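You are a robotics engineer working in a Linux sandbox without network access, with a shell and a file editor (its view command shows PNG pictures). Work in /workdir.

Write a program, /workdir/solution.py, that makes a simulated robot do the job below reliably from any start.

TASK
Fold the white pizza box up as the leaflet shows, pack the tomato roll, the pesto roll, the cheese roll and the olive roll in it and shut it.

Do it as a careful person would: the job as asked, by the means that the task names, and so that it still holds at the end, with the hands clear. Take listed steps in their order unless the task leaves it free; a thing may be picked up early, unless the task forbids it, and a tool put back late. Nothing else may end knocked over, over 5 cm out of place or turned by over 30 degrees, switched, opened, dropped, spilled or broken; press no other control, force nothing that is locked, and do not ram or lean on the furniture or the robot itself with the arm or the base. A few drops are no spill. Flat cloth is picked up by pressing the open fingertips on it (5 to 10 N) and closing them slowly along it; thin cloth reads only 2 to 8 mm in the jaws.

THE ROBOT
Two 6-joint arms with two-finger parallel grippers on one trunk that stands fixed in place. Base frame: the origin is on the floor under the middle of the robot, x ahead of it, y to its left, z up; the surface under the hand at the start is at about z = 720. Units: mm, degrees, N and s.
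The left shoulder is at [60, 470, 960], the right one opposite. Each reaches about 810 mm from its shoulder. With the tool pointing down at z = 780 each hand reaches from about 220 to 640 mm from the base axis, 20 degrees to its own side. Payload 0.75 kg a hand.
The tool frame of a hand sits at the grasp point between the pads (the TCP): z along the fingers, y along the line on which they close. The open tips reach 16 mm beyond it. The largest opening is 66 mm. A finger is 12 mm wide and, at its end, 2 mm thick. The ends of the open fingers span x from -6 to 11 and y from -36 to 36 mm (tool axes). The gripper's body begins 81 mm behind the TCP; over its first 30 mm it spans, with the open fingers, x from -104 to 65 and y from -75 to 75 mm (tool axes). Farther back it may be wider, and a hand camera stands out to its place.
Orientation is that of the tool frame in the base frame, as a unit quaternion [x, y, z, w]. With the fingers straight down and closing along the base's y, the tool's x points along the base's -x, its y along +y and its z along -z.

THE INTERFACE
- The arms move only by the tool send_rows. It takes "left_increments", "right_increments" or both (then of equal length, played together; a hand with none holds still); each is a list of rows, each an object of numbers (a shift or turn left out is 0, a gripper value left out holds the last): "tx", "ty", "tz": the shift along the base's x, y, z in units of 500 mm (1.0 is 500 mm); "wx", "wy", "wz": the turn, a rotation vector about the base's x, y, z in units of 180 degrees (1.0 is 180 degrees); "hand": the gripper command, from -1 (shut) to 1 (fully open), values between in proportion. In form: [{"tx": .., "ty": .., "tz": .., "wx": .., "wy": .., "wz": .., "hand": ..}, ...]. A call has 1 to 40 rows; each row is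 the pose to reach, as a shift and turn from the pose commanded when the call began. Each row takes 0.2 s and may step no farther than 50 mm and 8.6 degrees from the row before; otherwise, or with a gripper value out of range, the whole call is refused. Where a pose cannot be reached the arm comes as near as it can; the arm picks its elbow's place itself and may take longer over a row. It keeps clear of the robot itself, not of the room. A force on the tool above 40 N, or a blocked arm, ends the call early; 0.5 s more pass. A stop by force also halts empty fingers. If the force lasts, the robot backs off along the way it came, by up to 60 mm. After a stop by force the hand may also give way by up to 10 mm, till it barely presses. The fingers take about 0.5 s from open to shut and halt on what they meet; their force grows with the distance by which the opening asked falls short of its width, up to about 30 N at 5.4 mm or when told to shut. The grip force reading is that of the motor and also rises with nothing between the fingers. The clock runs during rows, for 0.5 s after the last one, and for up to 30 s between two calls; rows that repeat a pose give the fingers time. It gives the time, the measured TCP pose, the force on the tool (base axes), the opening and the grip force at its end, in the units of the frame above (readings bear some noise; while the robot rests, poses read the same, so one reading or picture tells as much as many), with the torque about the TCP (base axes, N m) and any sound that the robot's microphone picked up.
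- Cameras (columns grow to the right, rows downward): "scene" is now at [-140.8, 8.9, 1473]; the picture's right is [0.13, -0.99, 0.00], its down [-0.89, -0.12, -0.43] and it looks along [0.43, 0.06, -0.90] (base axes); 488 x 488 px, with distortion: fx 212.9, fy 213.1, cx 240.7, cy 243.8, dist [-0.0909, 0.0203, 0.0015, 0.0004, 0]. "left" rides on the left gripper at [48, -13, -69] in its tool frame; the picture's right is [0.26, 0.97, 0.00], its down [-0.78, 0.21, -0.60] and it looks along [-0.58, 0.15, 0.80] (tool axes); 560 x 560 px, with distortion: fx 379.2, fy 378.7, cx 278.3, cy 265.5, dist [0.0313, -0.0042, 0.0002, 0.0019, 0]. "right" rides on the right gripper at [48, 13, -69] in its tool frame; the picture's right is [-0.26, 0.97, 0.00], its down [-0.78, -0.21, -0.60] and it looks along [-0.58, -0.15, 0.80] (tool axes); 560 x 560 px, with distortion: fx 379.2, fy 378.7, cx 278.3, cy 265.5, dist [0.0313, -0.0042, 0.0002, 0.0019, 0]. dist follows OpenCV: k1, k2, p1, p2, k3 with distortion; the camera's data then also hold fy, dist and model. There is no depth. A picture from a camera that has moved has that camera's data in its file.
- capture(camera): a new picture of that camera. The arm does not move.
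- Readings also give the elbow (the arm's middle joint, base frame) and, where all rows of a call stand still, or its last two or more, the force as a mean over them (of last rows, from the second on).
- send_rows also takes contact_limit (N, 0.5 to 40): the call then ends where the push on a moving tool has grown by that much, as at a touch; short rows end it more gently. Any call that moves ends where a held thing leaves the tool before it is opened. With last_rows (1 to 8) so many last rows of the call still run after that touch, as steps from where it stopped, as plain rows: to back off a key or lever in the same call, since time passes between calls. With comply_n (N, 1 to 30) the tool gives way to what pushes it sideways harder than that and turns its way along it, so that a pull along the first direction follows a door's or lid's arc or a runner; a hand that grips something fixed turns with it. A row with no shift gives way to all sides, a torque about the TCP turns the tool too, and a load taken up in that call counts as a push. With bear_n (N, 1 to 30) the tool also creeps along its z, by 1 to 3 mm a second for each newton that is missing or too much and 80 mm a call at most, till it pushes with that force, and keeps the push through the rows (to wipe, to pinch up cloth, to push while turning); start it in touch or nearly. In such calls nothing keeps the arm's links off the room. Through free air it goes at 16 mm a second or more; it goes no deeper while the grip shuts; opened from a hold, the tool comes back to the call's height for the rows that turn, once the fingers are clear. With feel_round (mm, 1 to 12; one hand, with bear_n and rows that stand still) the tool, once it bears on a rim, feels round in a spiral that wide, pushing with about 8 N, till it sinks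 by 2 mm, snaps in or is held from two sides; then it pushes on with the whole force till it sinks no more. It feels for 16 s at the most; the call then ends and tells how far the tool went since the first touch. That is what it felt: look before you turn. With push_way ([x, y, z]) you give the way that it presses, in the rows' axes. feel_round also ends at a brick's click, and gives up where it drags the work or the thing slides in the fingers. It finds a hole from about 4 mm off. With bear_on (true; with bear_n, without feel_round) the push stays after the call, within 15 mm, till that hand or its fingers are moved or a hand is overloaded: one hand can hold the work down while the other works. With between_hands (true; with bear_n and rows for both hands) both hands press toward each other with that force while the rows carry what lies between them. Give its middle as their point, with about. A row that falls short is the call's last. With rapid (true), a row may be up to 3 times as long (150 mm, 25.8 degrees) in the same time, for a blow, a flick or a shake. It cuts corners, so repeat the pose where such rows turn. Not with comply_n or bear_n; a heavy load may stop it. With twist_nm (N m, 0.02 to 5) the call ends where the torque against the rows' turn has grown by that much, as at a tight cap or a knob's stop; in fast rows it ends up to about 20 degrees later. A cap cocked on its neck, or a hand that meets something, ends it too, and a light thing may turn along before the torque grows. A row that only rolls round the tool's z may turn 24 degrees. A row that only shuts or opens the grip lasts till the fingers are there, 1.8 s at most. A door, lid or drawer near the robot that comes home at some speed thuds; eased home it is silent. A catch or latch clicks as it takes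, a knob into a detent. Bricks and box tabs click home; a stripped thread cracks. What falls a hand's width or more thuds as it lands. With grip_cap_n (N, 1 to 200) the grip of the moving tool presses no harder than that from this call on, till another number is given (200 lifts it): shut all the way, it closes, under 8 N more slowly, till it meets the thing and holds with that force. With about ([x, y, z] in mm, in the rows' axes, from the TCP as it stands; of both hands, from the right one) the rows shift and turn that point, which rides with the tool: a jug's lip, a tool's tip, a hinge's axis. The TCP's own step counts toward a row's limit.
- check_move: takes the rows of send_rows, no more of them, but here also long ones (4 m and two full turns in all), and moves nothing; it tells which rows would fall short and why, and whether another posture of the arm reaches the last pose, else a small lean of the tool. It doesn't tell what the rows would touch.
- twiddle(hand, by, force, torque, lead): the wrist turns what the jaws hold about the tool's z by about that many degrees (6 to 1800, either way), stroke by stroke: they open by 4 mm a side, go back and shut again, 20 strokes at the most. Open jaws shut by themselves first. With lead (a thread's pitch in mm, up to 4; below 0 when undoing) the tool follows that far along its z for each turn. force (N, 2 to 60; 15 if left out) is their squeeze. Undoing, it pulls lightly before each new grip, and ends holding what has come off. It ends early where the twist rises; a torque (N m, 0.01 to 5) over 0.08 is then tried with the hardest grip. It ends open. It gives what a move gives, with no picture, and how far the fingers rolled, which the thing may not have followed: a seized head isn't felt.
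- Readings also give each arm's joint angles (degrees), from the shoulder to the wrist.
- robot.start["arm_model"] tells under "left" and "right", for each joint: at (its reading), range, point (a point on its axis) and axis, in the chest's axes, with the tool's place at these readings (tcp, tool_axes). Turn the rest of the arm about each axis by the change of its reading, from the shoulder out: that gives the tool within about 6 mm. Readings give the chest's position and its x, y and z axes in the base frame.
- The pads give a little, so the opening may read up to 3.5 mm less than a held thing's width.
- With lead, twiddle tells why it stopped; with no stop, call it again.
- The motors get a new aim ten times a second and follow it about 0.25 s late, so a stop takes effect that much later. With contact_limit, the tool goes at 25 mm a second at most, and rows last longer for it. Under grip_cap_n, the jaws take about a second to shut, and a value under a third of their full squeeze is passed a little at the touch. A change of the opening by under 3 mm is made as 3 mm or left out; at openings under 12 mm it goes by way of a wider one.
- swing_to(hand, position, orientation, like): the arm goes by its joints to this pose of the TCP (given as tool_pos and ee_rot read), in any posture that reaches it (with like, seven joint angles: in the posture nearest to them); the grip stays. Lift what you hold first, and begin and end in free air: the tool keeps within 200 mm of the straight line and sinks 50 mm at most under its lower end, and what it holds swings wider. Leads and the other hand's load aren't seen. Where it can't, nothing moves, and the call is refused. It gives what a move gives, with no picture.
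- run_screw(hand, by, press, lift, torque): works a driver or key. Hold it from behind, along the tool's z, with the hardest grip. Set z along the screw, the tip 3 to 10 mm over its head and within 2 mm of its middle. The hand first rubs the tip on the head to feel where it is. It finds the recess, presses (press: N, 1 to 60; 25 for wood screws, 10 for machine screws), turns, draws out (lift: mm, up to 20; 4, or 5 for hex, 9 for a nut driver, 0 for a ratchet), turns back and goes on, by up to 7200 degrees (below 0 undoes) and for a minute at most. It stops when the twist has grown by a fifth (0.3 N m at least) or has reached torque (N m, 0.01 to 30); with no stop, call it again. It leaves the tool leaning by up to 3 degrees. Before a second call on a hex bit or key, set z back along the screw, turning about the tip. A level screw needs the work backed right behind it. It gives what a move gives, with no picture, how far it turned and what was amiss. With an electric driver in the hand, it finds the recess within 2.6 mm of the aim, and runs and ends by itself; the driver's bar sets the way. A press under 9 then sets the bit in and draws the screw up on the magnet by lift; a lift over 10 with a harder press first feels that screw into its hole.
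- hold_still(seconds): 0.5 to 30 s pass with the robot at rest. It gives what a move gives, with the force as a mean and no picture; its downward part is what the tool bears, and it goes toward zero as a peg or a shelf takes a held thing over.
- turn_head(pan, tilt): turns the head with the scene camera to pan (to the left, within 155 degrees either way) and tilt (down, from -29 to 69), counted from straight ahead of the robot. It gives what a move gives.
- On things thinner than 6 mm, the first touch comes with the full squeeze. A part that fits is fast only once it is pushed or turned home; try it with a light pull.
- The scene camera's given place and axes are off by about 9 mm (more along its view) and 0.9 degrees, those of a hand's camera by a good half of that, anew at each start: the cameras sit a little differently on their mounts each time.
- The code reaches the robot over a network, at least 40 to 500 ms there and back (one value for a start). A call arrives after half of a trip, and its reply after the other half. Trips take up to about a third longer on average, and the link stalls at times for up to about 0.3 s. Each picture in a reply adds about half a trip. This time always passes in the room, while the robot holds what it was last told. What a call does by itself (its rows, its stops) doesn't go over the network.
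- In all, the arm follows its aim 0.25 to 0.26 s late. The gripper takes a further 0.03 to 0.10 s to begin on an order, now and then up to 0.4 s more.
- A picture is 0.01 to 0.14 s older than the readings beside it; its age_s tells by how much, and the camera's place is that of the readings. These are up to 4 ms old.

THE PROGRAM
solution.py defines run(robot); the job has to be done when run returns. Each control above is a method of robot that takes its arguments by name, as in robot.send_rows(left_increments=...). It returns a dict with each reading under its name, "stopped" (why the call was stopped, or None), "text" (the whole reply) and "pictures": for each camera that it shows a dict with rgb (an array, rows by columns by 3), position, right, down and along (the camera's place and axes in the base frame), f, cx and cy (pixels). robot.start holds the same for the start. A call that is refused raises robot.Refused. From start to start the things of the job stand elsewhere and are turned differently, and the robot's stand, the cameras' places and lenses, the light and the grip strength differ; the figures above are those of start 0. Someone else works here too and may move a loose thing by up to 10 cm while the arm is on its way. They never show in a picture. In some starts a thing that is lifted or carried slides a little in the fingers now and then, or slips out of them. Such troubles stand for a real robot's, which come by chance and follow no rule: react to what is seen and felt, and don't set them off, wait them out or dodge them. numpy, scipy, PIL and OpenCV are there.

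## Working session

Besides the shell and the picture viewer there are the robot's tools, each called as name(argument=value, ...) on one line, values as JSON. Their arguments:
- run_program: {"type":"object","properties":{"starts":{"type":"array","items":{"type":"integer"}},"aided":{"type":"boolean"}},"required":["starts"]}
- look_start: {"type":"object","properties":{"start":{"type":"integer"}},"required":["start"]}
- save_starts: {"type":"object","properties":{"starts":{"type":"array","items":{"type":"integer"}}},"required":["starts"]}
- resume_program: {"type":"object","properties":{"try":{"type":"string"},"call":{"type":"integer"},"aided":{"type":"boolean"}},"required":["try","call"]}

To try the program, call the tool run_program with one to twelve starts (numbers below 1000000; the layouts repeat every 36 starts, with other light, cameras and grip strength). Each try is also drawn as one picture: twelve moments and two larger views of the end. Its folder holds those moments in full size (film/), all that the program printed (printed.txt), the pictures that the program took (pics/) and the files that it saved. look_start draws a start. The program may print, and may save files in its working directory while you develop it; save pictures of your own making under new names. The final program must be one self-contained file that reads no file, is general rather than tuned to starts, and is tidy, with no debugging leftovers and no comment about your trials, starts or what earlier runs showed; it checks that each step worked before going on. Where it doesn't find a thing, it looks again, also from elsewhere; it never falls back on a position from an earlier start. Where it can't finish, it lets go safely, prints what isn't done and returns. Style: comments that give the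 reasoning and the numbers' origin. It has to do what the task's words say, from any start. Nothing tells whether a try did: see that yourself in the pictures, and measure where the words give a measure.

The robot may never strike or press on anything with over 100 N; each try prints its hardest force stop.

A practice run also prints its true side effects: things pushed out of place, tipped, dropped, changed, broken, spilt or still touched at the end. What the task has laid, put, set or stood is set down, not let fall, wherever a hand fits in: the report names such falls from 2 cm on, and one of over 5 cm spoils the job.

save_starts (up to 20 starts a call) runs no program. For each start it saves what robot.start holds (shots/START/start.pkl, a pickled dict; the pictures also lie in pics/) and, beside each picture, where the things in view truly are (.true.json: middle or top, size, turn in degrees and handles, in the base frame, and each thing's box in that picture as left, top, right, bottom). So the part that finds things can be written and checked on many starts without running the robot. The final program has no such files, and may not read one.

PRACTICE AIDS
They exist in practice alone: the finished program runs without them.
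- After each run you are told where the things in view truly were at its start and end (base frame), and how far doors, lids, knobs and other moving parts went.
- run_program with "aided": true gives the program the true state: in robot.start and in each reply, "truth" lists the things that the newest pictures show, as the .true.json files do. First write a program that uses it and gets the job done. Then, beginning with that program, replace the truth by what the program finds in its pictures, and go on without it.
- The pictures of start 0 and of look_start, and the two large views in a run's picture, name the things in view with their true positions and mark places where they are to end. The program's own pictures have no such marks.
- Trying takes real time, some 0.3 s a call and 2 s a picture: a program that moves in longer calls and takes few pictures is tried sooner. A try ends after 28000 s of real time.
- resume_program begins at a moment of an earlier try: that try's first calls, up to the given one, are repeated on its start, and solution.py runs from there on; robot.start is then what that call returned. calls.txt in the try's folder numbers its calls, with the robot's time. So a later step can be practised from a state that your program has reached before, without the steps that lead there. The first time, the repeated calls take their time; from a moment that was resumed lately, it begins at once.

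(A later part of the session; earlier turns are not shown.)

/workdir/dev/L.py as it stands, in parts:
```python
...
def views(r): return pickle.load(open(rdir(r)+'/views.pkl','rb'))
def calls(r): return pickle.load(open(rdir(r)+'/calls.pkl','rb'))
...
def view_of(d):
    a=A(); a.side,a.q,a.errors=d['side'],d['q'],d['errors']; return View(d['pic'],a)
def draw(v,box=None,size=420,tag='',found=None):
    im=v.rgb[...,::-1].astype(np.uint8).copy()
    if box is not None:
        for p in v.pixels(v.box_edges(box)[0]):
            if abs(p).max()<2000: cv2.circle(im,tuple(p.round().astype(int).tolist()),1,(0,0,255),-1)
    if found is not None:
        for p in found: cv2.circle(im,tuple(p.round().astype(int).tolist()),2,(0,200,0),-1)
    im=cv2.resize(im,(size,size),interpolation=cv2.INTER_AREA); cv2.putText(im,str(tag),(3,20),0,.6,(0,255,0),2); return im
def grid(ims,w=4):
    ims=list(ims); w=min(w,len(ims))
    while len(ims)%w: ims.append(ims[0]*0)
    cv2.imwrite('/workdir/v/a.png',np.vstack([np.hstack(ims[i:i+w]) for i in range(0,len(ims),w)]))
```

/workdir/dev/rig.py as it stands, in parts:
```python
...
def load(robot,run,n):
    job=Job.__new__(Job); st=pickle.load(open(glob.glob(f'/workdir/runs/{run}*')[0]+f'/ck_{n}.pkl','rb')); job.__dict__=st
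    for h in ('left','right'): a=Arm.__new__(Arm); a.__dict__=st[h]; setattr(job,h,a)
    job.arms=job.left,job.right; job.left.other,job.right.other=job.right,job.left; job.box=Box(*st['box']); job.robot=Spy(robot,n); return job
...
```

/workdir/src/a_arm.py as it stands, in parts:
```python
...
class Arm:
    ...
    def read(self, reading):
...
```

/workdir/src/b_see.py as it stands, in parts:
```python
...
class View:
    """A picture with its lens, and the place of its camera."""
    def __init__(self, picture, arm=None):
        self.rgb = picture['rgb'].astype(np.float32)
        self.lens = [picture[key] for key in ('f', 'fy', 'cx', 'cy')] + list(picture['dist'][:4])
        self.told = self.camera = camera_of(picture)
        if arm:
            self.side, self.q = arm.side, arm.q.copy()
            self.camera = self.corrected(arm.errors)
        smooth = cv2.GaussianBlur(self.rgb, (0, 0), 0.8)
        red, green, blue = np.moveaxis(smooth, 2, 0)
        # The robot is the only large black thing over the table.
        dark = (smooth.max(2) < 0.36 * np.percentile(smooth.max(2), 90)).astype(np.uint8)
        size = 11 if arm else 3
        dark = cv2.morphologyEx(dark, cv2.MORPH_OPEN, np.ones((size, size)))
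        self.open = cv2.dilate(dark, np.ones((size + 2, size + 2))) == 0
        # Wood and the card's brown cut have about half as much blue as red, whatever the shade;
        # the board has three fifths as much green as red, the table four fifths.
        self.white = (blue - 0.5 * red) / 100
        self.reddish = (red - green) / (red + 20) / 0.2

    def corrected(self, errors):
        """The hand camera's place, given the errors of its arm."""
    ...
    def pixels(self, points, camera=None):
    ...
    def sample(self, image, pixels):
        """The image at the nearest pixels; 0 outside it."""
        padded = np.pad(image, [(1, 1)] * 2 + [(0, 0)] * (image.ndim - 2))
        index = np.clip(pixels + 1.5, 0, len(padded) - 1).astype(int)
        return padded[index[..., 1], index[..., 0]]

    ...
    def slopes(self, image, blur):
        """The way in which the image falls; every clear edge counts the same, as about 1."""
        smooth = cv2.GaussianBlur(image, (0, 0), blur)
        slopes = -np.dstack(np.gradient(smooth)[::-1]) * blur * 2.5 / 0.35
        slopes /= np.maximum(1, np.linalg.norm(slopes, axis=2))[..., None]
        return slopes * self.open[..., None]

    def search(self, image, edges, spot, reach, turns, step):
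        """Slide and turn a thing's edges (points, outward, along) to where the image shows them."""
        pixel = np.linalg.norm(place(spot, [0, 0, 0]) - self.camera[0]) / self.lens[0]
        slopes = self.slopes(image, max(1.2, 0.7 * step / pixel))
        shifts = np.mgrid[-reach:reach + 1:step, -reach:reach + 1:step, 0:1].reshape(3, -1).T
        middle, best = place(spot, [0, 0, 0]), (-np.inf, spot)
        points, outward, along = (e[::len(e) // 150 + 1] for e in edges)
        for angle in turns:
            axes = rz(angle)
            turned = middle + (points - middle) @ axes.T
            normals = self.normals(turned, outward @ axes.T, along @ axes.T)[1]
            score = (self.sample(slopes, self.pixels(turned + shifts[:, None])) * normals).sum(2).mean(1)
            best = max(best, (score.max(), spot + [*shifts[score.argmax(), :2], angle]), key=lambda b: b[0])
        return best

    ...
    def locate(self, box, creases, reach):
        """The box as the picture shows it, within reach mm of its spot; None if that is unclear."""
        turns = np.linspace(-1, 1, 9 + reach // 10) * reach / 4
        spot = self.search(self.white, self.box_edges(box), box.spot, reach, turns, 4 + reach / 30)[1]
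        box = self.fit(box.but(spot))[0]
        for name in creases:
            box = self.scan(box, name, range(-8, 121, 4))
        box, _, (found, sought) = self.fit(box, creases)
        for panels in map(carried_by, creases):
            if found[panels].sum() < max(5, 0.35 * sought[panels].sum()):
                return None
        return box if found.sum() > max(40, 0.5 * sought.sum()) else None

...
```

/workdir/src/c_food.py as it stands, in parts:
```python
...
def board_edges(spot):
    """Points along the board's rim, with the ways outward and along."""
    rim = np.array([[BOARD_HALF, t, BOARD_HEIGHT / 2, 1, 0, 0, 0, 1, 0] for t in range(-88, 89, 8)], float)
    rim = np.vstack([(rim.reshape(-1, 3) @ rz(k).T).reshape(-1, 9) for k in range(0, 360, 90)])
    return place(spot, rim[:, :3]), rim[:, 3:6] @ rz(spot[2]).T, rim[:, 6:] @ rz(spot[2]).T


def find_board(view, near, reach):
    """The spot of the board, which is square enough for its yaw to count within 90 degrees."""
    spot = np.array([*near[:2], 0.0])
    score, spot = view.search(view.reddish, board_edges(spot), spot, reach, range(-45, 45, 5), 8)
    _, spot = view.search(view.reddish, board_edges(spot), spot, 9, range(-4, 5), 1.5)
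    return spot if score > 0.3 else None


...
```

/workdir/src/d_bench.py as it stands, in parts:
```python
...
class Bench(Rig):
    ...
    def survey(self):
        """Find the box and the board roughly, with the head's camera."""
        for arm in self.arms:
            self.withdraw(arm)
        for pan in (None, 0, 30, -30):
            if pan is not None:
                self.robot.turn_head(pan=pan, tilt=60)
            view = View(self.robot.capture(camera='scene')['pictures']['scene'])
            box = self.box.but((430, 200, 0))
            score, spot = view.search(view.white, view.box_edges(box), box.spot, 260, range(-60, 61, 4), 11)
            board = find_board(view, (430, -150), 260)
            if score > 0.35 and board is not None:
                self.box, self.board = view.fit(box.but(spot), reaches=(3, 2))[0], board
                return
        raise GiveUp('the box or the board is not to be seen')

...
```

run_program(starts=[26,111,127], aided=true)

```text
start 26: the program ran to its end; ended at 133 s after 89 calls; force stops 4, the hardest at 55 N; side effects: roll board was pushed out of place; picture: runs/063_start26/film.png
truly, at the start (base frame, mm): white pizza box middle [510.0, 374.0, 721.0], turned 34.0 degrees; tomato roll middle [505.0, -56.0, 742.0], turned -108.0 degrees; white pizza box inside top [509.0, 375.0, 723.0], turned 34.0 degrees; pesto roll middle [532.0, 29.0, 742.0], turned -28.0 degrees; cheese roll middle [413.0, -27.0, 742.0], turned 52.0 degrees; olive roll middle [441.0, 59.0, 742.0], turned 132.0 degrees; white pizza box left side middle [406.0, 305.0, 721.0], turned to 0.0 degrees (shut 90.0, open 0.0); white pizza box left back ear middle [340.0, 404.0, 721.0], turned to 0.0 degrees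 (shut 90.0, open 0.0); serving board middle [473.0, 1.0, 726.0], turned -108.0 degrees; white pizza box left front ear middle [472.0, 205.0, 721.0], turned to -0.0 degrees (shut 90.0, open 0.0); white pizza box back wall middle [444.0, 474.0, 721.0], turned to -0.0 degrees (shut 90.0, open 0.0); white pizza box front wall middle [576.0, 274.0, 721.0], turned to -0.0 degrees (shut 90.0, open 0.0); white pizza box wall top middle [592.0, 250.0, 721.0], turned to -0.0 degrees (shut 90.0, open 0.0); white pizza box left lid wing middle [283.0, 509.0, 721.0], turned to 0.0 degrees (shut 90.0, open 0.0); white pizza box inner wall middle [608.0, 226.0, 721.0], turned to -0.0 degrees (shut 90.0, open 0.0); white pizza box lid middle [380.0, 569.0, 721.0], turned to 0.0 degrees (shut 90.0, open 0.0)
truly, at the end (base frame, mm): white pizza box middle [510.0, 374.0, 721.0], turned 34.0 degrees; tomato roll middle [336.0, -338.0, 742.0], turned -109.0 degrees; white pizza box inside top [509.0, 375.0, 723.0], turned 34.0 degrees; pesto roll middle [366.0, -253.0, 742.0], turned -29.0 degrees; cheese roll middle [246.0, -307.0, 742.0], turned 51.0 degrees; olive roll middle [275.0, -221.0, 742.0], turned 131.0 degrees; serving board middle [306.0, -280.0, 726.0], turned -109.0 degrees; white pizza box left back ear middle [340.0, 404.0, 721.0], turned to 0.0 degrees (shut 90.0, open 0.0); white pizza box left lid wing middle [283.0, 509.0, 721.0], turned to 0.0 degrees (shut 90.0, open 0.0); white pizza box back wall middle [444.0, 474.0, 721.0], turned to -0.0 degrees (shut 90.0, open 0.0); white pizza box lid middle [380.0, 569.0, 721.0], turned to 0.0 degrees (shut 90.0, open 0.0); white pizza box left side middle [406.0, 305.0, 721.0], turned to 0.0 degrees (shut 90.0,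 open 0.0); white pizza box lid flap middle [319.0, 661.0, 721.0], turned to 0.0 degrees (shut 90.0, open 0.0); white pizza box right lid wing middle [474.0, 635.0, 721.0], turned to 0.0 degrees (shut 90.0, open 0.0); white pizza box right back ear middle [548.0, 542.0, 721.0], turned to 0.0 degrees (shut 90.0, open 0.0); white pizza box right side middle [614.0, 443.0, 721.0], turned to 0.0 degrees (shut 90.0, open 0.0)
truly, parts that move: white pizza box left side turns from 90 (shut) to 0 (open) degrees: 0 at the start, 0 to 0 on the way, 0 at the end; white pizza box left back ear turns from 90 (shut) to 0 (open) degrees: 0 at the start, 0 to 0 on the way, 0 at the end; white pizza box left front ear turns from 90 (shut) to 0 (open) degrees: -0 at the start, -0 to -0 on the way, -0 at the end; white pizza box back wall turns from 90 (shut) to 0 (open) degrees: -0 at the start, -0 to -0 on the way, -0 at the end; white pizza box front wall turns from 90 (shut) to 0 (open) degrees: -0 at the start, -0 to -0 on the way, -0 at the end; white pizza box wall top turns from 90 (shut) to 0 (open) degrees: -0 at the start, -0 to -0 on the way, -0 at the end; white pizza box left lid wing turns from 90 (shut) to 0 (open) degrees: 0 at the start, 0 to 0 on the way, 0 at the end; white pizza box inner wall turns from 90 (shut) to 0 (open) degrees: -0 at the start, -0 to -0 on the way, -0 at the end
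 survey 17cal [-0.   0.3 -0.6 -2.4  2.3 -0.8] [506.1 381.4  33.5]; 30cal [ 0.6  0.2 -0.9 -0.4 -0.1  2.8] [505.8 378.6  34.2]; edge 286.0;
== get_ready ck32 t58 [510.0, 374.0] y34 
 34board [480.   4. -18.] [473.0, 1.0]; 36board [469.   8. -18.] [473.0, 1.0]; 47board [ 500. -287.   -6.] [403.0, -281.0]; 58board [ 314. -278.  -19.] [305.0, -280.0];  ! 66 ['slide_board', 'drag'] stopped in row 3 (right hand): the force on the tool passed  []
 69board [ 314. -278.  -19.] [305.0, -280.0];  ! 76 ['slide_board', 'touch_down'] stopped in row 2 (right hand): the force on the tool passed  []
  ! 77 ['slide_board', 'drag'] stopped in row 3 (right hand): the force on the tool passed  []
 80board [ 314. -278.  -19.] [306.0, -280.0];  ! 88 ['slide_board', 'drag'] stopped in row 3 (right hand): the force on the tool passed  []

FAILED 89 GiveUp('the board does not slide') ['make_room:1301', 'slide_board:1157'] [510.0, 374.0] y34

start 111: the program ran to its end; ended at 77 s after 40 calls; force stops 0; side effects: none; picture: runs/063_start111/film.png
truly, at the start (base frame, mm): white pizza box middle [356.0, 199.0, 721.0], turned -27.0 degrees; tomato roll middle [274.0, -241.0, 742.0], turned 101.0 degrees; white pizza box inside top [357.0, 200.0, 723.0], turned -27.0 degrees; pesto roll middle [292.0, -329.0, 742.0], turned -179.0 degrees; cheese roll middle [368.0, -223.0, 742.0], turned -99.0 degrees; olive roll middle [386.0, -311.0, 742.0], turned -19.0 degrees; white pizza box right front ear middle [412.0, 35.0, 721.0], turned to -0.0 degrees (shut 90.0, open 0.0); white pizza box wall top middle [288.0, 67.0, 721.0], turned to -0.0 degrees (shut 90.0, open 0.0); white pizza box inner wall middle [275.0, 42.0, 721.0], turned to -0.0 degrees (shut 90.0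, open 0.0); serving board middle [330.0, -276.0, 726.0], turned 101.0 degrees; white pizza box front wall middle [301.0, 93.0, 721.0], turned to -0.0 degrees (shut 90.0, open 0.0); white pizza box right side middle [467.0, 142.0, 721.0], turned to 0.0 degrees (shut 90.0, open 0.0); teal gym shorts middle [659.0, -324.0, 754.0], its own corners (two of the hem, then the upper outer ends) [[613.0, -314.0, 721.0], [622.0, -443.0, 721.0], [726.0, -442.0, 725.0], [752.0, -294.0, 722.0]], the middle of its top edge [679.0, -400.0, 721.0], 18% lying open; white pizza box left side middle [245.0, 256.0, 721.0], turned to 0.0 degrees (shut 90.0, open 0.0); white pizza box right back ear middle [521.0, 248.0, 721.0], turned to 0.0 degrees (shut 90.0, open 0.0); white pizza box back wall middle [411.0, 305.0, 721.0], turned to -0.0 degrees (shut 90.0, open 0.0)
truly, at the end (base frame, mm): white pizza box middle [356.0, 199.0, 721.0], turned -27.0 degrees; tomato roll middle [274.0, -241.0, 742.0], turned 101.0 degrees; white pizza box inside top [357.0, 200.0, 723.0], turned -27.0 degrees; pesto roll middle [292.0, -329.0, 742.0], turned -179.0 degrees; cheese roll middle [368.0, -223.0, 742.0], turned -99.0 degrees; olive roll middle [386.0, -311.0, 742.0], turned -19.0 degrees; white pizza box left lid wing middle [363.0, 463.0, 721.0], turned to 0.0 degrees (shut 90.0, open 0.0); white pizza box left back ear middle [300.0, 362.0, 721.0], turned to 0.0 degrees (shut 90.0, open 0.0); white pizza box lid middle [463.0, 407.0, 721.0], turned to 0.0 degrees (shut 90.0, open 0.0); white pizza box lid flap middle [514.0, 505.0, 721.0], turned to 0.0 degrees (shut 90.0, open 0.0); white pizza box back wall middle [411.0, 305.0, 721.0], turned to -0.0 degrees (shut 90.0, open 0.0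); serving board middle [330.0, -276.0, 726.0], turned 101.0 degrees; white pizza box left side middle [245.0, 256.0, 721.0], turned to 0.0 degrees (shut 90.0, open 0.0); white pizza box right lid wing middle [567.0, 358.0, 721.0], turned to 0.0 degrees (shut 90.0, open 0.0); white pizza box right back ear middle [521.0, 248.0, 721.0], turned to 0.0 degrees (shut 90.0, open 0.0); teal gym shorts middle [659.0, -324.0, 754.0], its own corners (two of the hem, then the upper outer ends) [[613.0, -314.0, 721.0], [622.0, -443.0, 721.0], [726.0, -442.0, 725.0], [752.0, -294.0, 722.0]], the middle of its top edge [679.0, -400.0, 721.0], 18% lying open
truly, parts that move: white pizza box right front ear turns from 90 (shut) to 0 (open) degrees: -0 at the start, -0 to -0 on the way, -0 at the end; white pizza box wall top turns from 90 (shut) to 0 (open) degrees: -0 at the start, -0 to -0 on the way, -0 at the end; white pizza box inner wall turns from 90 (shut) to 0 (open) degrees: -0 at the start, -0 to -0 on the way, -0 at the end; white pizza box front wall turns from 90 (shut) to 0 (open) degrees: -0 at the start, -0 to -0 on the way, -0 at the end; white pizza box right side turns from 90 (shut) to 0 (open) degrees: 0 at the start, 0 to 0 on the way, 0 at the end; white pizza box left side turns from 90 (shut) to 0 (open) degrees: 0 at the start, 0 to 0 on the way, 0 at the end; white pizza box right back ear turns from 90 (shut) to 0 (open) degrees: 0 at the start, 0 to 0 on the way, 0 at the end; white pizza box back wall turns from 90 (shut) to 0 (open) degrees: -0 at the start, -0 to -0 on the way, -0 at the end
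 survey 17cal [-0.1 -0.2  0.2  2.   1.7 -0.1] [346.2 194.7 -27.5]; 32cal [ 0.8  0.4  0.1 -2.5  1.3 -0.2] [348.9 195.8 -26.6]; edge 226.0;
== get_ready ck34 t66 [356.0, 199.0] y-27 
 36board [ 338. -276.   12.] [330.0, -276.0];
== make_room ck37 t72 [356.0, 199.0] y-27 
 39lookl [-10  -5   0];
FAILED 40 GiveUp('the right hand cannot reach [296.  33. 763.]') ['to_far:1699', 'slide:1041', 'g:1658', 'turn_blank:1074', 'hold:1002', 'choose:316'] [356.0, 199.0] y-27

start 127: the program ran to its end; ended at 125 s after 76 calls; force stops 0; side effects: roll board was pushed out of place; picture: runs/063_start127/film.png
truly, at the start (base frame, mm): white pizza box middle [538.0, 346.0, 721.0], turned 5.0 degrees; tomato roll middle [553.0, -86.0, 742.0], turned -78.0 degrees; white pizza box inside top [538.0, 348.0, 723.0], turned 5.0 degrees; pesto roll middle [535.0, 2.0, 742.0], turned 2.0 degrees; cheese roll middle [459.0, -105.0, 742.0], turned 82.0 degrees; olive roll middle [441.0, -17.0, 742.0], turned 162.0 degrees; white pizza box left side middle [414.0, 336.0, 721.0], turned to 0.0 degrees (shut 90.0, open 0.0); white pizza box left front ear middle [424.0, 216.0, 721.0], turned to -0.0 degrees (shut 90.0, open 0.0); white pizza box front wall middle [548.0, 226.0, 721.0], turned to -0.0 degrees (shut 90.0, open 0.0); white pizza box wall top middle [550.0, 198.0, 721.0], turned to -0.0 degrees (shut 90.0, open 0.0); white pizza box left back ear middle [405.0, 455.0, 721.0], turned to 0.0 degrees (shut 90.0, open 0.0); white pizza box back wall middle [529.0, 465.0, 721.0], turned to -0.0 degrees (shut 90.0, open 0.0); white pizza box inner wall middle [553.0, 169.0, 721.0], turned to -0.0 degrees (shut 90.0, open 0.0); white pizza box right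 side middle [663.0, 356.0, 721.0], turned to 0.0 degrees (shut 90.0, open 0.0); white pizza box right front ear middle [672.0, 236.0, 721.0], turned to -0.0 degrees (shut 90.0, open 0.0); white pizza box right back ear middle [653.0, 475.0, 721.0], turned to 0.0 degrees (shut 90.0, open 0.0)
truly, at the end (base frame, mm): white pizza box middle [409.0, 259.0, 722.0], turned 0.0 degrees; tomato roll middle [489.0, -289.0, 742.0], turned -66.0 degrees; white pizza box inside top [408.0, 261.0, 723.0], turned 0.0 degrees; pesto roll middle [451.0, -207.0, 742.0], turned 14.0 degrees; cheese roll middle [401.0, -329.0, 742.0], turned 94.0 degrees; olive roll middle [364.0, -246.0, 742.0], turned 174.0 degrees; white pizza box left lid wing middle [293.0, 496.0, 722.0], turned to 0.0 degrees (shut 90.0, open 0.0); white pizza box lid middle [408.0, 493.0, 721.0], turned to -0.0 degrees (shut 90.0, open 0.0); white pizza box back wall middle [408.0, 379.0, 722.0], turned to 0.0 degrees (shut 90.0, open 0.0); white pizza box left back ear middle [284.0, 378.0, 722.0], turned to 0.0 degrees (shut 90.0, open 0.0); white pizza box lid flap middle [407.0, 603.0, 722.0], turned to 0.0 degrees (shut 90.0, open 0.0); white pizza box right lid wing middle [522.0, 497.0, 722.0], turned to 0.0 degrees (shut 90.0, open 0.0); white pizza box right back ear middle [533.0, 379.0, 722.0], turned to 0.0 degrees (shut 90.0, open 0.0); serving board middle [426.0, -268.0, 726.0], turned -66.0 degrees; white pizza box left side middle [284.0, 259.0, 722.0], turned to 0.0 degrees (shut 90.0, open 0.0); white pizza box right side middle [533.0, 259.0, 722.0], turned to 0.0 degrees (shut 90.0, open 0.0)
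truly, parts that move: white pizza box left side turns from 90 (shut) to 0 (open) degrees: 0 at the start, 0 to 0 on the way, 0 at the end; white pizza box left front ear turns from 90 (shut) to 0 (open) degrees: -0 at the start, -0 to -0 on the way, 0 at the end; white pizza box front wall turns from 90 (shut) to 0 (open) degrees: -0 at the start, -0 to 0.1 on the way, 0.1 at the end; white pizza box wall top turns from 90 (shut) to 0 (open) degrees: -0 at the start, -0 to -0 on the way, -0 at the end; white pizza box left back ear turns from 90 (shut) to 0 (open) degrees: 0 at the start, 0 to 0 on the way, 0 at the end; white pizza box back wall turns from 90 (shut) to 0 (open) degrees: -0 at the start, -0 to -0 on the way, 0 at the end; white pizza box inner wall turns from 90 (shut) to 0 (open) degrees: -0 at the start, -0 to -0 on the way, -0 at the end; white pizza box right side turns from 90 (shut) to 0 (open) degrees: 0 at the start, 0 to 0 on the way, 0 at the end
 survey 17cal [-0.1  0.  -0.2 -0.8  2.  -3.3] [533.9 349.3   5.1]; 32cal [ 1.1  0.6 -0.4 -2.3  0.2 -1.2] [534.2 348.    5.6]; edge 330.0;
== get_ready ck34 t61 [538.0, 346.0] y5 
 36board [501. -49.  13.] [497.0, -51.0]; 38board [490. -52.  12.] [497.0, -51.0]; 49board [ 433. -266.   25.] [426.0, -268.0];
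== make_room ck50 t88 [538.0, 346.0] y5 
 52lookl [-4  3  0]; drag_box 63lookl [-4  3  0]; drag_box 74lookl [-5  3  1];
== to_far ck74 t121 [409.0, 259.0] y0 
END [409.0, 259.0] y0
```

```bash
cd /workdir && cat > /tmp/a.py <<'E'
exec(open('/workdir/dev/L.py').read())
ims=[]
for r in ('063:26','062:26'):
  for d in views(r):
    if d['side']=='right' and 33<d['n']<72:
        v=view_of(d); im=draw(v,None,560,d['n'])
        b=find_board(v,d['board'],140); t=d['truth'].get('serving board')
        print(r,d['n'],d['why'][-2:],b,t and t['centre'])
        if b is not None:
          for p in v.pixels(board_edges(b)[0]): cv2.circle(im,tuple(p.round().astype(int).tolist()),2,(0,255,0),-1)
        if r=='063:26' and d['n']<52: ims.append(cv2.resize(im,(400,400))); ims.append(cv2.resize(np.dstack([np.clip(v.reddish*100,0,255).astype(np.uint8)]*3),(400,400)))
grid(ims,4)
E
python3 /tmp/a.py; python3 - <<'E'
exec(open('/workdir/dev/L.py').read())
for n,k,f,stack,r,T in calls('063:26'):
    if 38<=n<=80 and k!='capture': print(n,stack[-4:-2],r['right_tool_pos'],r['right_contact_force'],(r['stopped'] or '')[:150])
E
```

```text
063:26 34 ['look_at_board', 'views'] [480.5   4.  -18. ] [473.0, 1.0, 726.0]
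063:26 36 ['look_at_board', 'views'] [469.   8. -18.] [473.0, 1.0, 726.0]
063:26 38 ['make_room', 'slide_board'] [508.5  79.5 -32. ] [473.0, 1.0, 726.0]
063:26 47 ['look_at_board', 'views'] [ 500. -287.   -6.] [403.0, -281.0, 726.0]
063:26 49 ['make_room', 'slide_board'] None [403.0, -281.0, 726.0]
063:26 58 ['look_at_board', 'views'] [ 314.5 -277.5  -19. ] [305.0, -280.0, 726.0]
063:26 60 ['make_room', 'slide_board'] None [305.0, -280.0, 726.0]
063:26 69 ['look_at_board', 'views'] [ 314.5 -277.5  -19. ] [305.0, -280.0, 726.0]
063:26 71 ['make_room', 'slide_board'] None [305.0, -280.0, 726.0]
062:26 34 ['look_at_board', 'views'] [479.   4. -18.] [473.0, 1.0, 726.0]
062:26 36 ['look_at_board', 'views'] [469.    6.5 -18. ] [473.0, 1.0, 726.0]
062:26 38 ['make_room', 'slide_board'] [504.   73.5 -31. ] [473.0, 1.0, 726.0]
062:26 47 ['look_at_board', 'views'] [ 417.5 -272.5  -16. ] [405.0, -275.0, 726.0]
062:26 49 ['make_room', 'slide_board'] None [405.0, -275.0, 726.0]
062:26 58 ['look_at_board', 'views'] [ 401.5 -265.5  -22. ] [399.0, -279.0, 726.0]
062:26 60 ['make_room', 'slide_board'] None [399.0, -279.0, 726.0]
062:26 69 ['look_at_board', 'views'] [ 409.5 -283.5  -17. ] [399.0, -286.0, 726.0]
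39 ['slide_board', 'go'] [471.3, 1.2, 783.7] [3.2, 4.1, 4.1] 
40 ['touch_down', 'go'] [472.7, 2.6, 772.0] [-17.0, -17.7, 5.5] 
41 ['touch_down', 'go'] [473.8, -0.0, 754.7] [3.5, 4.5, 5.1] 
42 ['touch_down', 'go'] [473.9, -0.6, 749.1] [-19.1, -21.4, 8.6] 
43 ['touch_down', 'go'] [474.0, -0.8, 749.0] [-4.9, -2.5, 15.7] 
44 ['drag', 'go'] [400.9, -283.5, 750.5] [12.9, 19.3, 17.7] 
45 ['rise', 'go'] [401.6, -283.9, 819.0] [0.1, -1.1, -9.2] 
46 ['move_to', 'travel'] [274.2, -313.5, 933.1] [10.5, 5.6, -2.5] 
48 ['move_to', 'travel'] [506.2, -298.8, 827.3] [-14.2, -3.7, 2.6] 
50 ['slide_board', 'go'] [505.4, -300.1, 782.0] [0.7, 0.5, 5.0] 
51 ['touch_down', 'go'] [513.8, -297.2, 772.2] [-15.5, -5.2, 3.0] 
52 ['touch_down', 'go'] [508.6, -299.2, 753.2] [1.4, 1.4, 5.2] 
53 ['touch_down', 'go'] [507.3, -299.5, 748.6] [7.5, 2.3, 11.9] 
54 ['touch_down', 'go'] [507.3, -299.6, 748.5] [4.0, 0.6, 24.8] 
55 ['drag', 'go'] [413.4, -301.6, 748.9] [28.7, 3.2, 19.6] 
56 ['rise', 'go'] [413.6, -302.8, 819.4] [-1.4, -0.3, -9.4] 
57 ['move_to', 'travel'] [274.0, -314.4, 937.9] [11.5, 6.6, -3.0] 
59 ['move_to', 'travel'] [311.1, -282.5, 825.3] [1.1, -0.9, 5.8] 
61 ['slide_board', 'go'] [312.2, -282.2, 781.2] [2.7, 1.8, 6.2] 
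62 ['touch_down', 'go'] [324.5, -272.9, 769.8] [-8.4, -4.1, 5.4] 
63 ['touch_down', 'go'] [317.1, -279.0, 752.3] [3.2, 1.9, 6.3] 
64 ['touch_down', 'go'] [315.5, -280.5, 748.7] [5.6, 3.1, 19.9] 
65 ['touch_down', 'go'] [315.6, -280.8, 748.6] [2.4, 1.2, 36.8] 
66 ['drag', 'go'] [316.0, -280.3, 748.8] [6.0, 4.3, 5.7] stopped in row 3 (right hand): the force on the tool passed its limit at 54 N (the readings are from after the stop); the commanded pose is now the me
67 ['rise', 'go'] [315.1, -281.0, 816.5] [0.1, -0.7, -10.1] 
68 ['move_to', 'travel'] [274.2, -312.3, 936.6] [-0.3, 1.3, -8.5] 
70 ['move_to', 'travel'] [313.9, -283.2, 824.8] [1.8, -0.3, 6.8] 
72 ['slide_board', 'go'] [313.6, -283.5, 782.2] [2.4, 1.0, 5.4] 
73 ['touch_down', 'go'] [324.2, -273.6, 770.4] [-7.1, -5.4, 5.6] 
74 ['touch_down', 'go'] [316.7, -280.1, 752.4] [2.7, 1.3, 6.1] 
75 ['touch_down', 'go'] [315.1, -281.3, 748.6] [4.2, 0.2, 22.2] 
76 ['touch_down', 'go'] [315.0, -281.1, 748.6] [2.5, 2.7, 3.5] stopped in row 2 (right hand): the force on the tool passed its limit at 46 N (the readings are from after the stop); the commanded pose is now the me
77 ['drag', 'go'] [316.1, -281.6, 748.8] [6.9, 4.6, 3.5] stopped in row 3 (right hand): the force on the tool passed its limit at 55 N (the readings are from after the stop); the commanded pose is now the me
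78 ['rise', 'go'] [315.0, -281.8, 816.6] [-0.5, -0.8, -9.3] 
79 ['move_to', 'travel'] [275.2, -313.9, 933.3] [2.2, 3.5, -8.2] 
```

View /workdir/v/a.png

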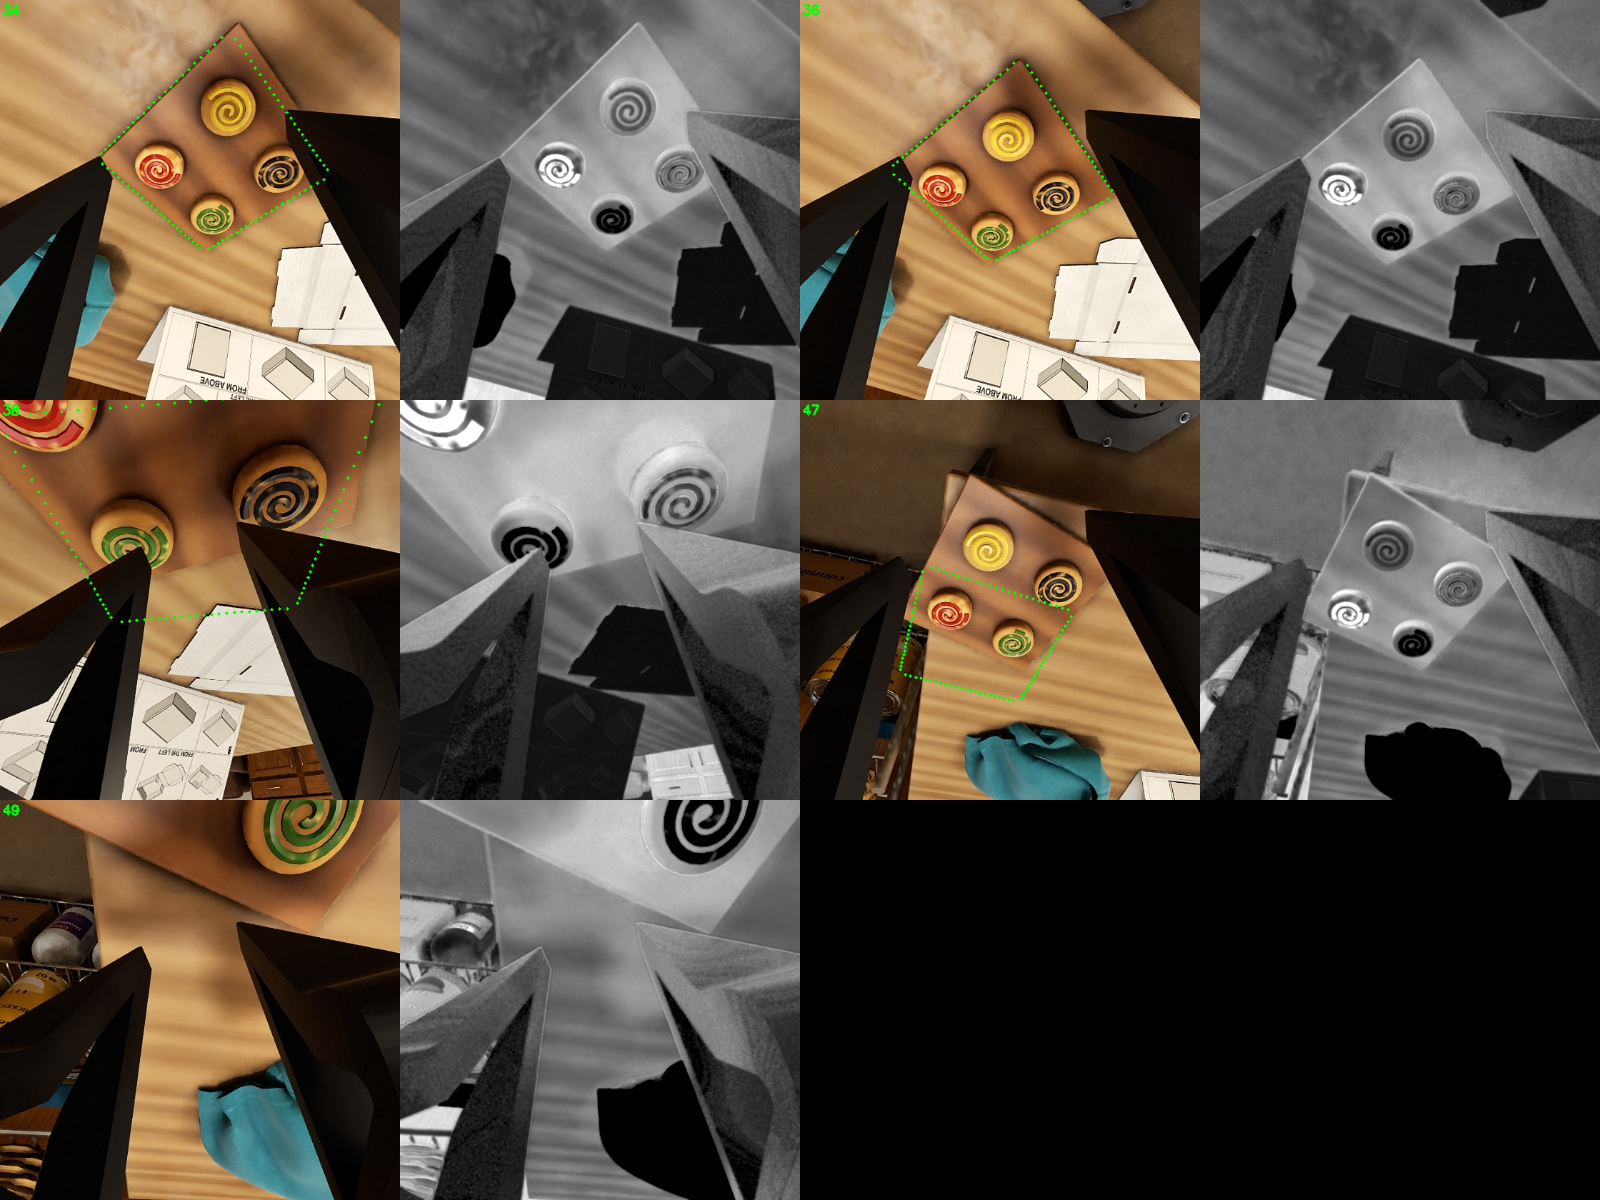

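```bash
cd /workdir && python3 - <<'E'
def sub(f,a,b,n=1):
    s=open(f).read(); assert s.count(a)>=1,(f,a); open(f,'w').write(s.replace(a,b) if n==0 else s.replace(a,b,n))
S='src/b_see.py'; F='src/c_food.py'; B='src/d_bench.py'
sub(S,'''    def search(self, image, edges, spot, reach, turns, step):
        """Slide and turn a thing's edges (points, outward, along) to where the image shows them."""''','''    def search(self, images, edges, spot, reach, turns, step):
        """Slide and turn a thing's edges (points, outward, along) to where an image falls off."""''')
sub(S,'''        slopes = self.slopes(image, max(1.2, 0.7 * step / pixel))
''','''        slopes = np.stack([self.slopes(image, max(1.2, 0.7 * step / pixel)) for image in images], 2)
''')
sub(S,'''            score = (self.sample(slopes, self.pixels(turned + shifts[:, None])) * normals).sum(2).mean(1)
''','''            found = self.sample(slopes, self.pixels(turned + shifts[:, None]))
            score = np.einsum('spik,pk->spi', found, normals).max(2).mean(1)
''')
sub(S,'self.search(self.white,','self.search([self.white],')
sub(B,'view.search(view.white,','view.search([view.white],',0)
sub(S,'''        self.reddish = (red - green) / (red + 20) / 0.2
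''','''        self.reddish = (red - green) / (red + 20) / 0.2
        self.bright = np.log(green + 20)
''')
sub(F,'''    spot = np.array([*near[:2], 0.0])
    score, spot = view.search(view.reddish, board_edges(spot), spot, reach, range(-45, 45, 5), 8)
    _, spot = view.search(view.reddish, board_edges(spot), spot, 9, range(-4, 5), 1.5)
    return spot if score > 0.3 else None
''','''    # It is redder and darker than the table, and brighter than the room beyond the table's edge.
    spot, images = np.array([*near[:2], 0.0]), (view.reddish, view.bright, -view.bright)
    score, spot = view.search(images, board_edges(spot), spot, reach, range(-45, 45, 5), 8)
    _, spot = view.search(images, board_edges(spot), spot, 9, range(-4, 5), 1.5)
    return spot if score > 0.3 else None
''')
E
cat > dev/d5.py <<'E'
exec(open('/workdir/dev/L.py').read())
import json
def trial(v,near,reach,t,tag):
    out=[]
    for images in ([v.reddish],(v.reddish,v.bright,-v.bright),(v.reddish,v.bright),(v.reddish,v.bright*.6,-v.bright*.6)):
        spot=np.array([*near[:2],0.]); sc,sp=v.search(images,board_edges(spot),spot,reach,range(-45,45,5),8)
        out.append(f"{sc:.2f}/{np.hypot(*(sp[:2]-t['centre'][:2])):3.0f}")
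    print(tag,*out)
if sys.argv[1]=='hand':
  for r in sys.argv[2:]:
    for d in views(r):
        if 'look_at_board' in d['why'] and 'serving board' in d['truth']: trial(view_of(d),d['board'],140,d['truth']['serving board'],f"{r} {d['n']}")
else:
  for s in range(36):
    st=pickle.load(open(f'shots/{s}/start.pkl','rb')); T={t['name']:t for f in glob.glob(f'shots/{s}/pics/*.true.json') for t in json.load(open(f))['things']}
    if 'serving board' in T: trial(View(st['pictures']['scene']),(430,-150),260,T['serving board'],s)
E
python3 dev/d5.py hand 061:0 062:26 062:111 062:127 063:26 063:127 > /tmp/h.txt & python3 dev/d5.py scene | paste - - ; wait; paste - - < /tmp/h.txt
```

```text
1 0.81/ 15 0.83/ 15 0.83/ 15 0.83/ 15	2 0.78/ 28 0.79/ 28 0.78/ 28 0.78/ 28
3 0.78/ 19 0.88/ 26 0.87/ 26 0.84/ 26	4 0.54/ 27 0.69/ 16 0.64/  9 0.64/  9
5 0.67/ 28 0.78/ 28 0.77/ 28 0.77/ 28	6 0.62/ 15 0.62/ 15 0.62/ 15 0.62/ 15
7 0.77/ 24 0.82/ 24 0.82/ 24 0.81/ 24	8 0.67/ 24 0.74/ 24 0.74/ 24 0.72/ 24
9 0.72/ 19 0.81/ 19 0.80/ 17 0.79/ 19	10 0.76/ 28 0.77/ 23 0.77/ 23 0.76/ 28
11 0.81/ 25 0.82/ 25 0.82/ 25 0.82/ 25	12 0.59/ 20 0.63/ 20 0.62/ 20 0.61/ 20
13 0.80/ 35 0.84/ 35 0.80/ 35 0.80/ 35	14 0.67/ 20 0.77/ 28 0.75/ 20 0.75/ 20
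15 0.71/ 13 0.78/ 19 0.78/ 19 0.74/ 19	16 0.63/  2 0.70/  2 0.69/  2 0.69/  2
17 0.66/ 15 0.76/ 21 0.74/ 15 0.72/ 15	19 0.75/ 15 0.82/ 15 0.81/ 15 0.81/ 15
20 0.62/ 19 0.70/ 12 0.69/ 12 0.69/ 12	21 0.74/  1 0.80/  1 0.80/  1 0.79/  1
22 0.75/  8 0.80/ 15 0.79/  8 0.77/  8	23 0.79/ 16 0.80/ 16 0.80/ 15 0.79/ 16
24 0.80/ 29 0.80/ 29 0.80/ 29 0.80/ 29	25 0.68/ 10 0.76/ 11 0.76/ 11 0.75/ 19
26 0.72/ 18 0.78/ 18 0.78/ 18 0.77/ 18	27 0.77/ 35 0.78/ 35 0.77/ 35 0.77/ 35
28 0.68/ 30 0.75/  8 0.73/  8 0.72/  8	29 0.64/ 27 0.74/ 37 0.74/ 37 0.72/ 37
31 0.78/ 22 0.85/ 22 0.85/ 22 0.85/ 22	32 0.71/ 19 0.76/ 19 0.76/ 19 0.76/ 19
33 0.76/  5 0.81/  5 0.80/  5 0.80/  5	34 0.60/ 13 0.70/  7 0.69/  7 0.69/  7
35 0.82/  6 0.84/  6 0.83/ 14 0.84/  6	
061:0 35 0.75/  3 0.85/ 20 0.82/  3 0.82/  3	061:0 37 0.76/ 15 0.90/  4 0.90/  4 0.83/  4
061:0 48 0.54/ 13 0.64/ 24 0.57/ 24 0.58/ 13	062:26 34 0.66/  5 0.71/  5 0.69/  5 0.69/  5
062:26 36 0.66/  7 0.72/  7 0.71/  7 0.68/  9	062:26 47 0.47/ 20 0.68/ 10 0.67/ 10 0.64/ 10
062:26 58 0.42/ 23 0.65/ 13 0.63/ 13 0.56/ 13	062:26 69 0.41/ 18 0.67/ 12 0.65/ 12 0.60/ 12
062:111 36 0.74/  9 0.80/  7 0.80/  7 0.76/  7	062:127 36 0.74/ 15 0.86/  3 0.85/  3 0.81/  3
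062:127 38 0.70/  7 0.79/  2 0.78/  2 0.76/  7	062:127 49 0.67/ 15 0.76/  8 0.76/  8 0.70/ 15
062:127 60 0.65/ 16 0.72/  1 0.72/  1 0.69/  1	063:26 34 0.67/  5 0.72/  5 0.69/  5 0.70/  5
063:26 36 0.65/  8 0.73/  8 0.70/  8 0.72/  8	063:26 47 0.42/ 94 0.64/ 23 0.62/  9 0.58/ 23
063:26 58 0.40/  8 0.52/ 10 0.51/ 10 0.48/ 10	063:26 69 0.40/  8 0.52/ 17 0.51/ 10 0.48/ 10
063:26 80 0.41/  7 0.52/ 15 0.51/  9 0.48/  9	063:127 36 0.74/ 15 0.86/  3 0.85/  3 0.81/  3
063:127 38 0.69/  8 0.81/  2 0.80/  2 0.77/  2	063:127 49 0.67/ 16 0.74/ 16 0.70/ 11 0.69/ 16
```

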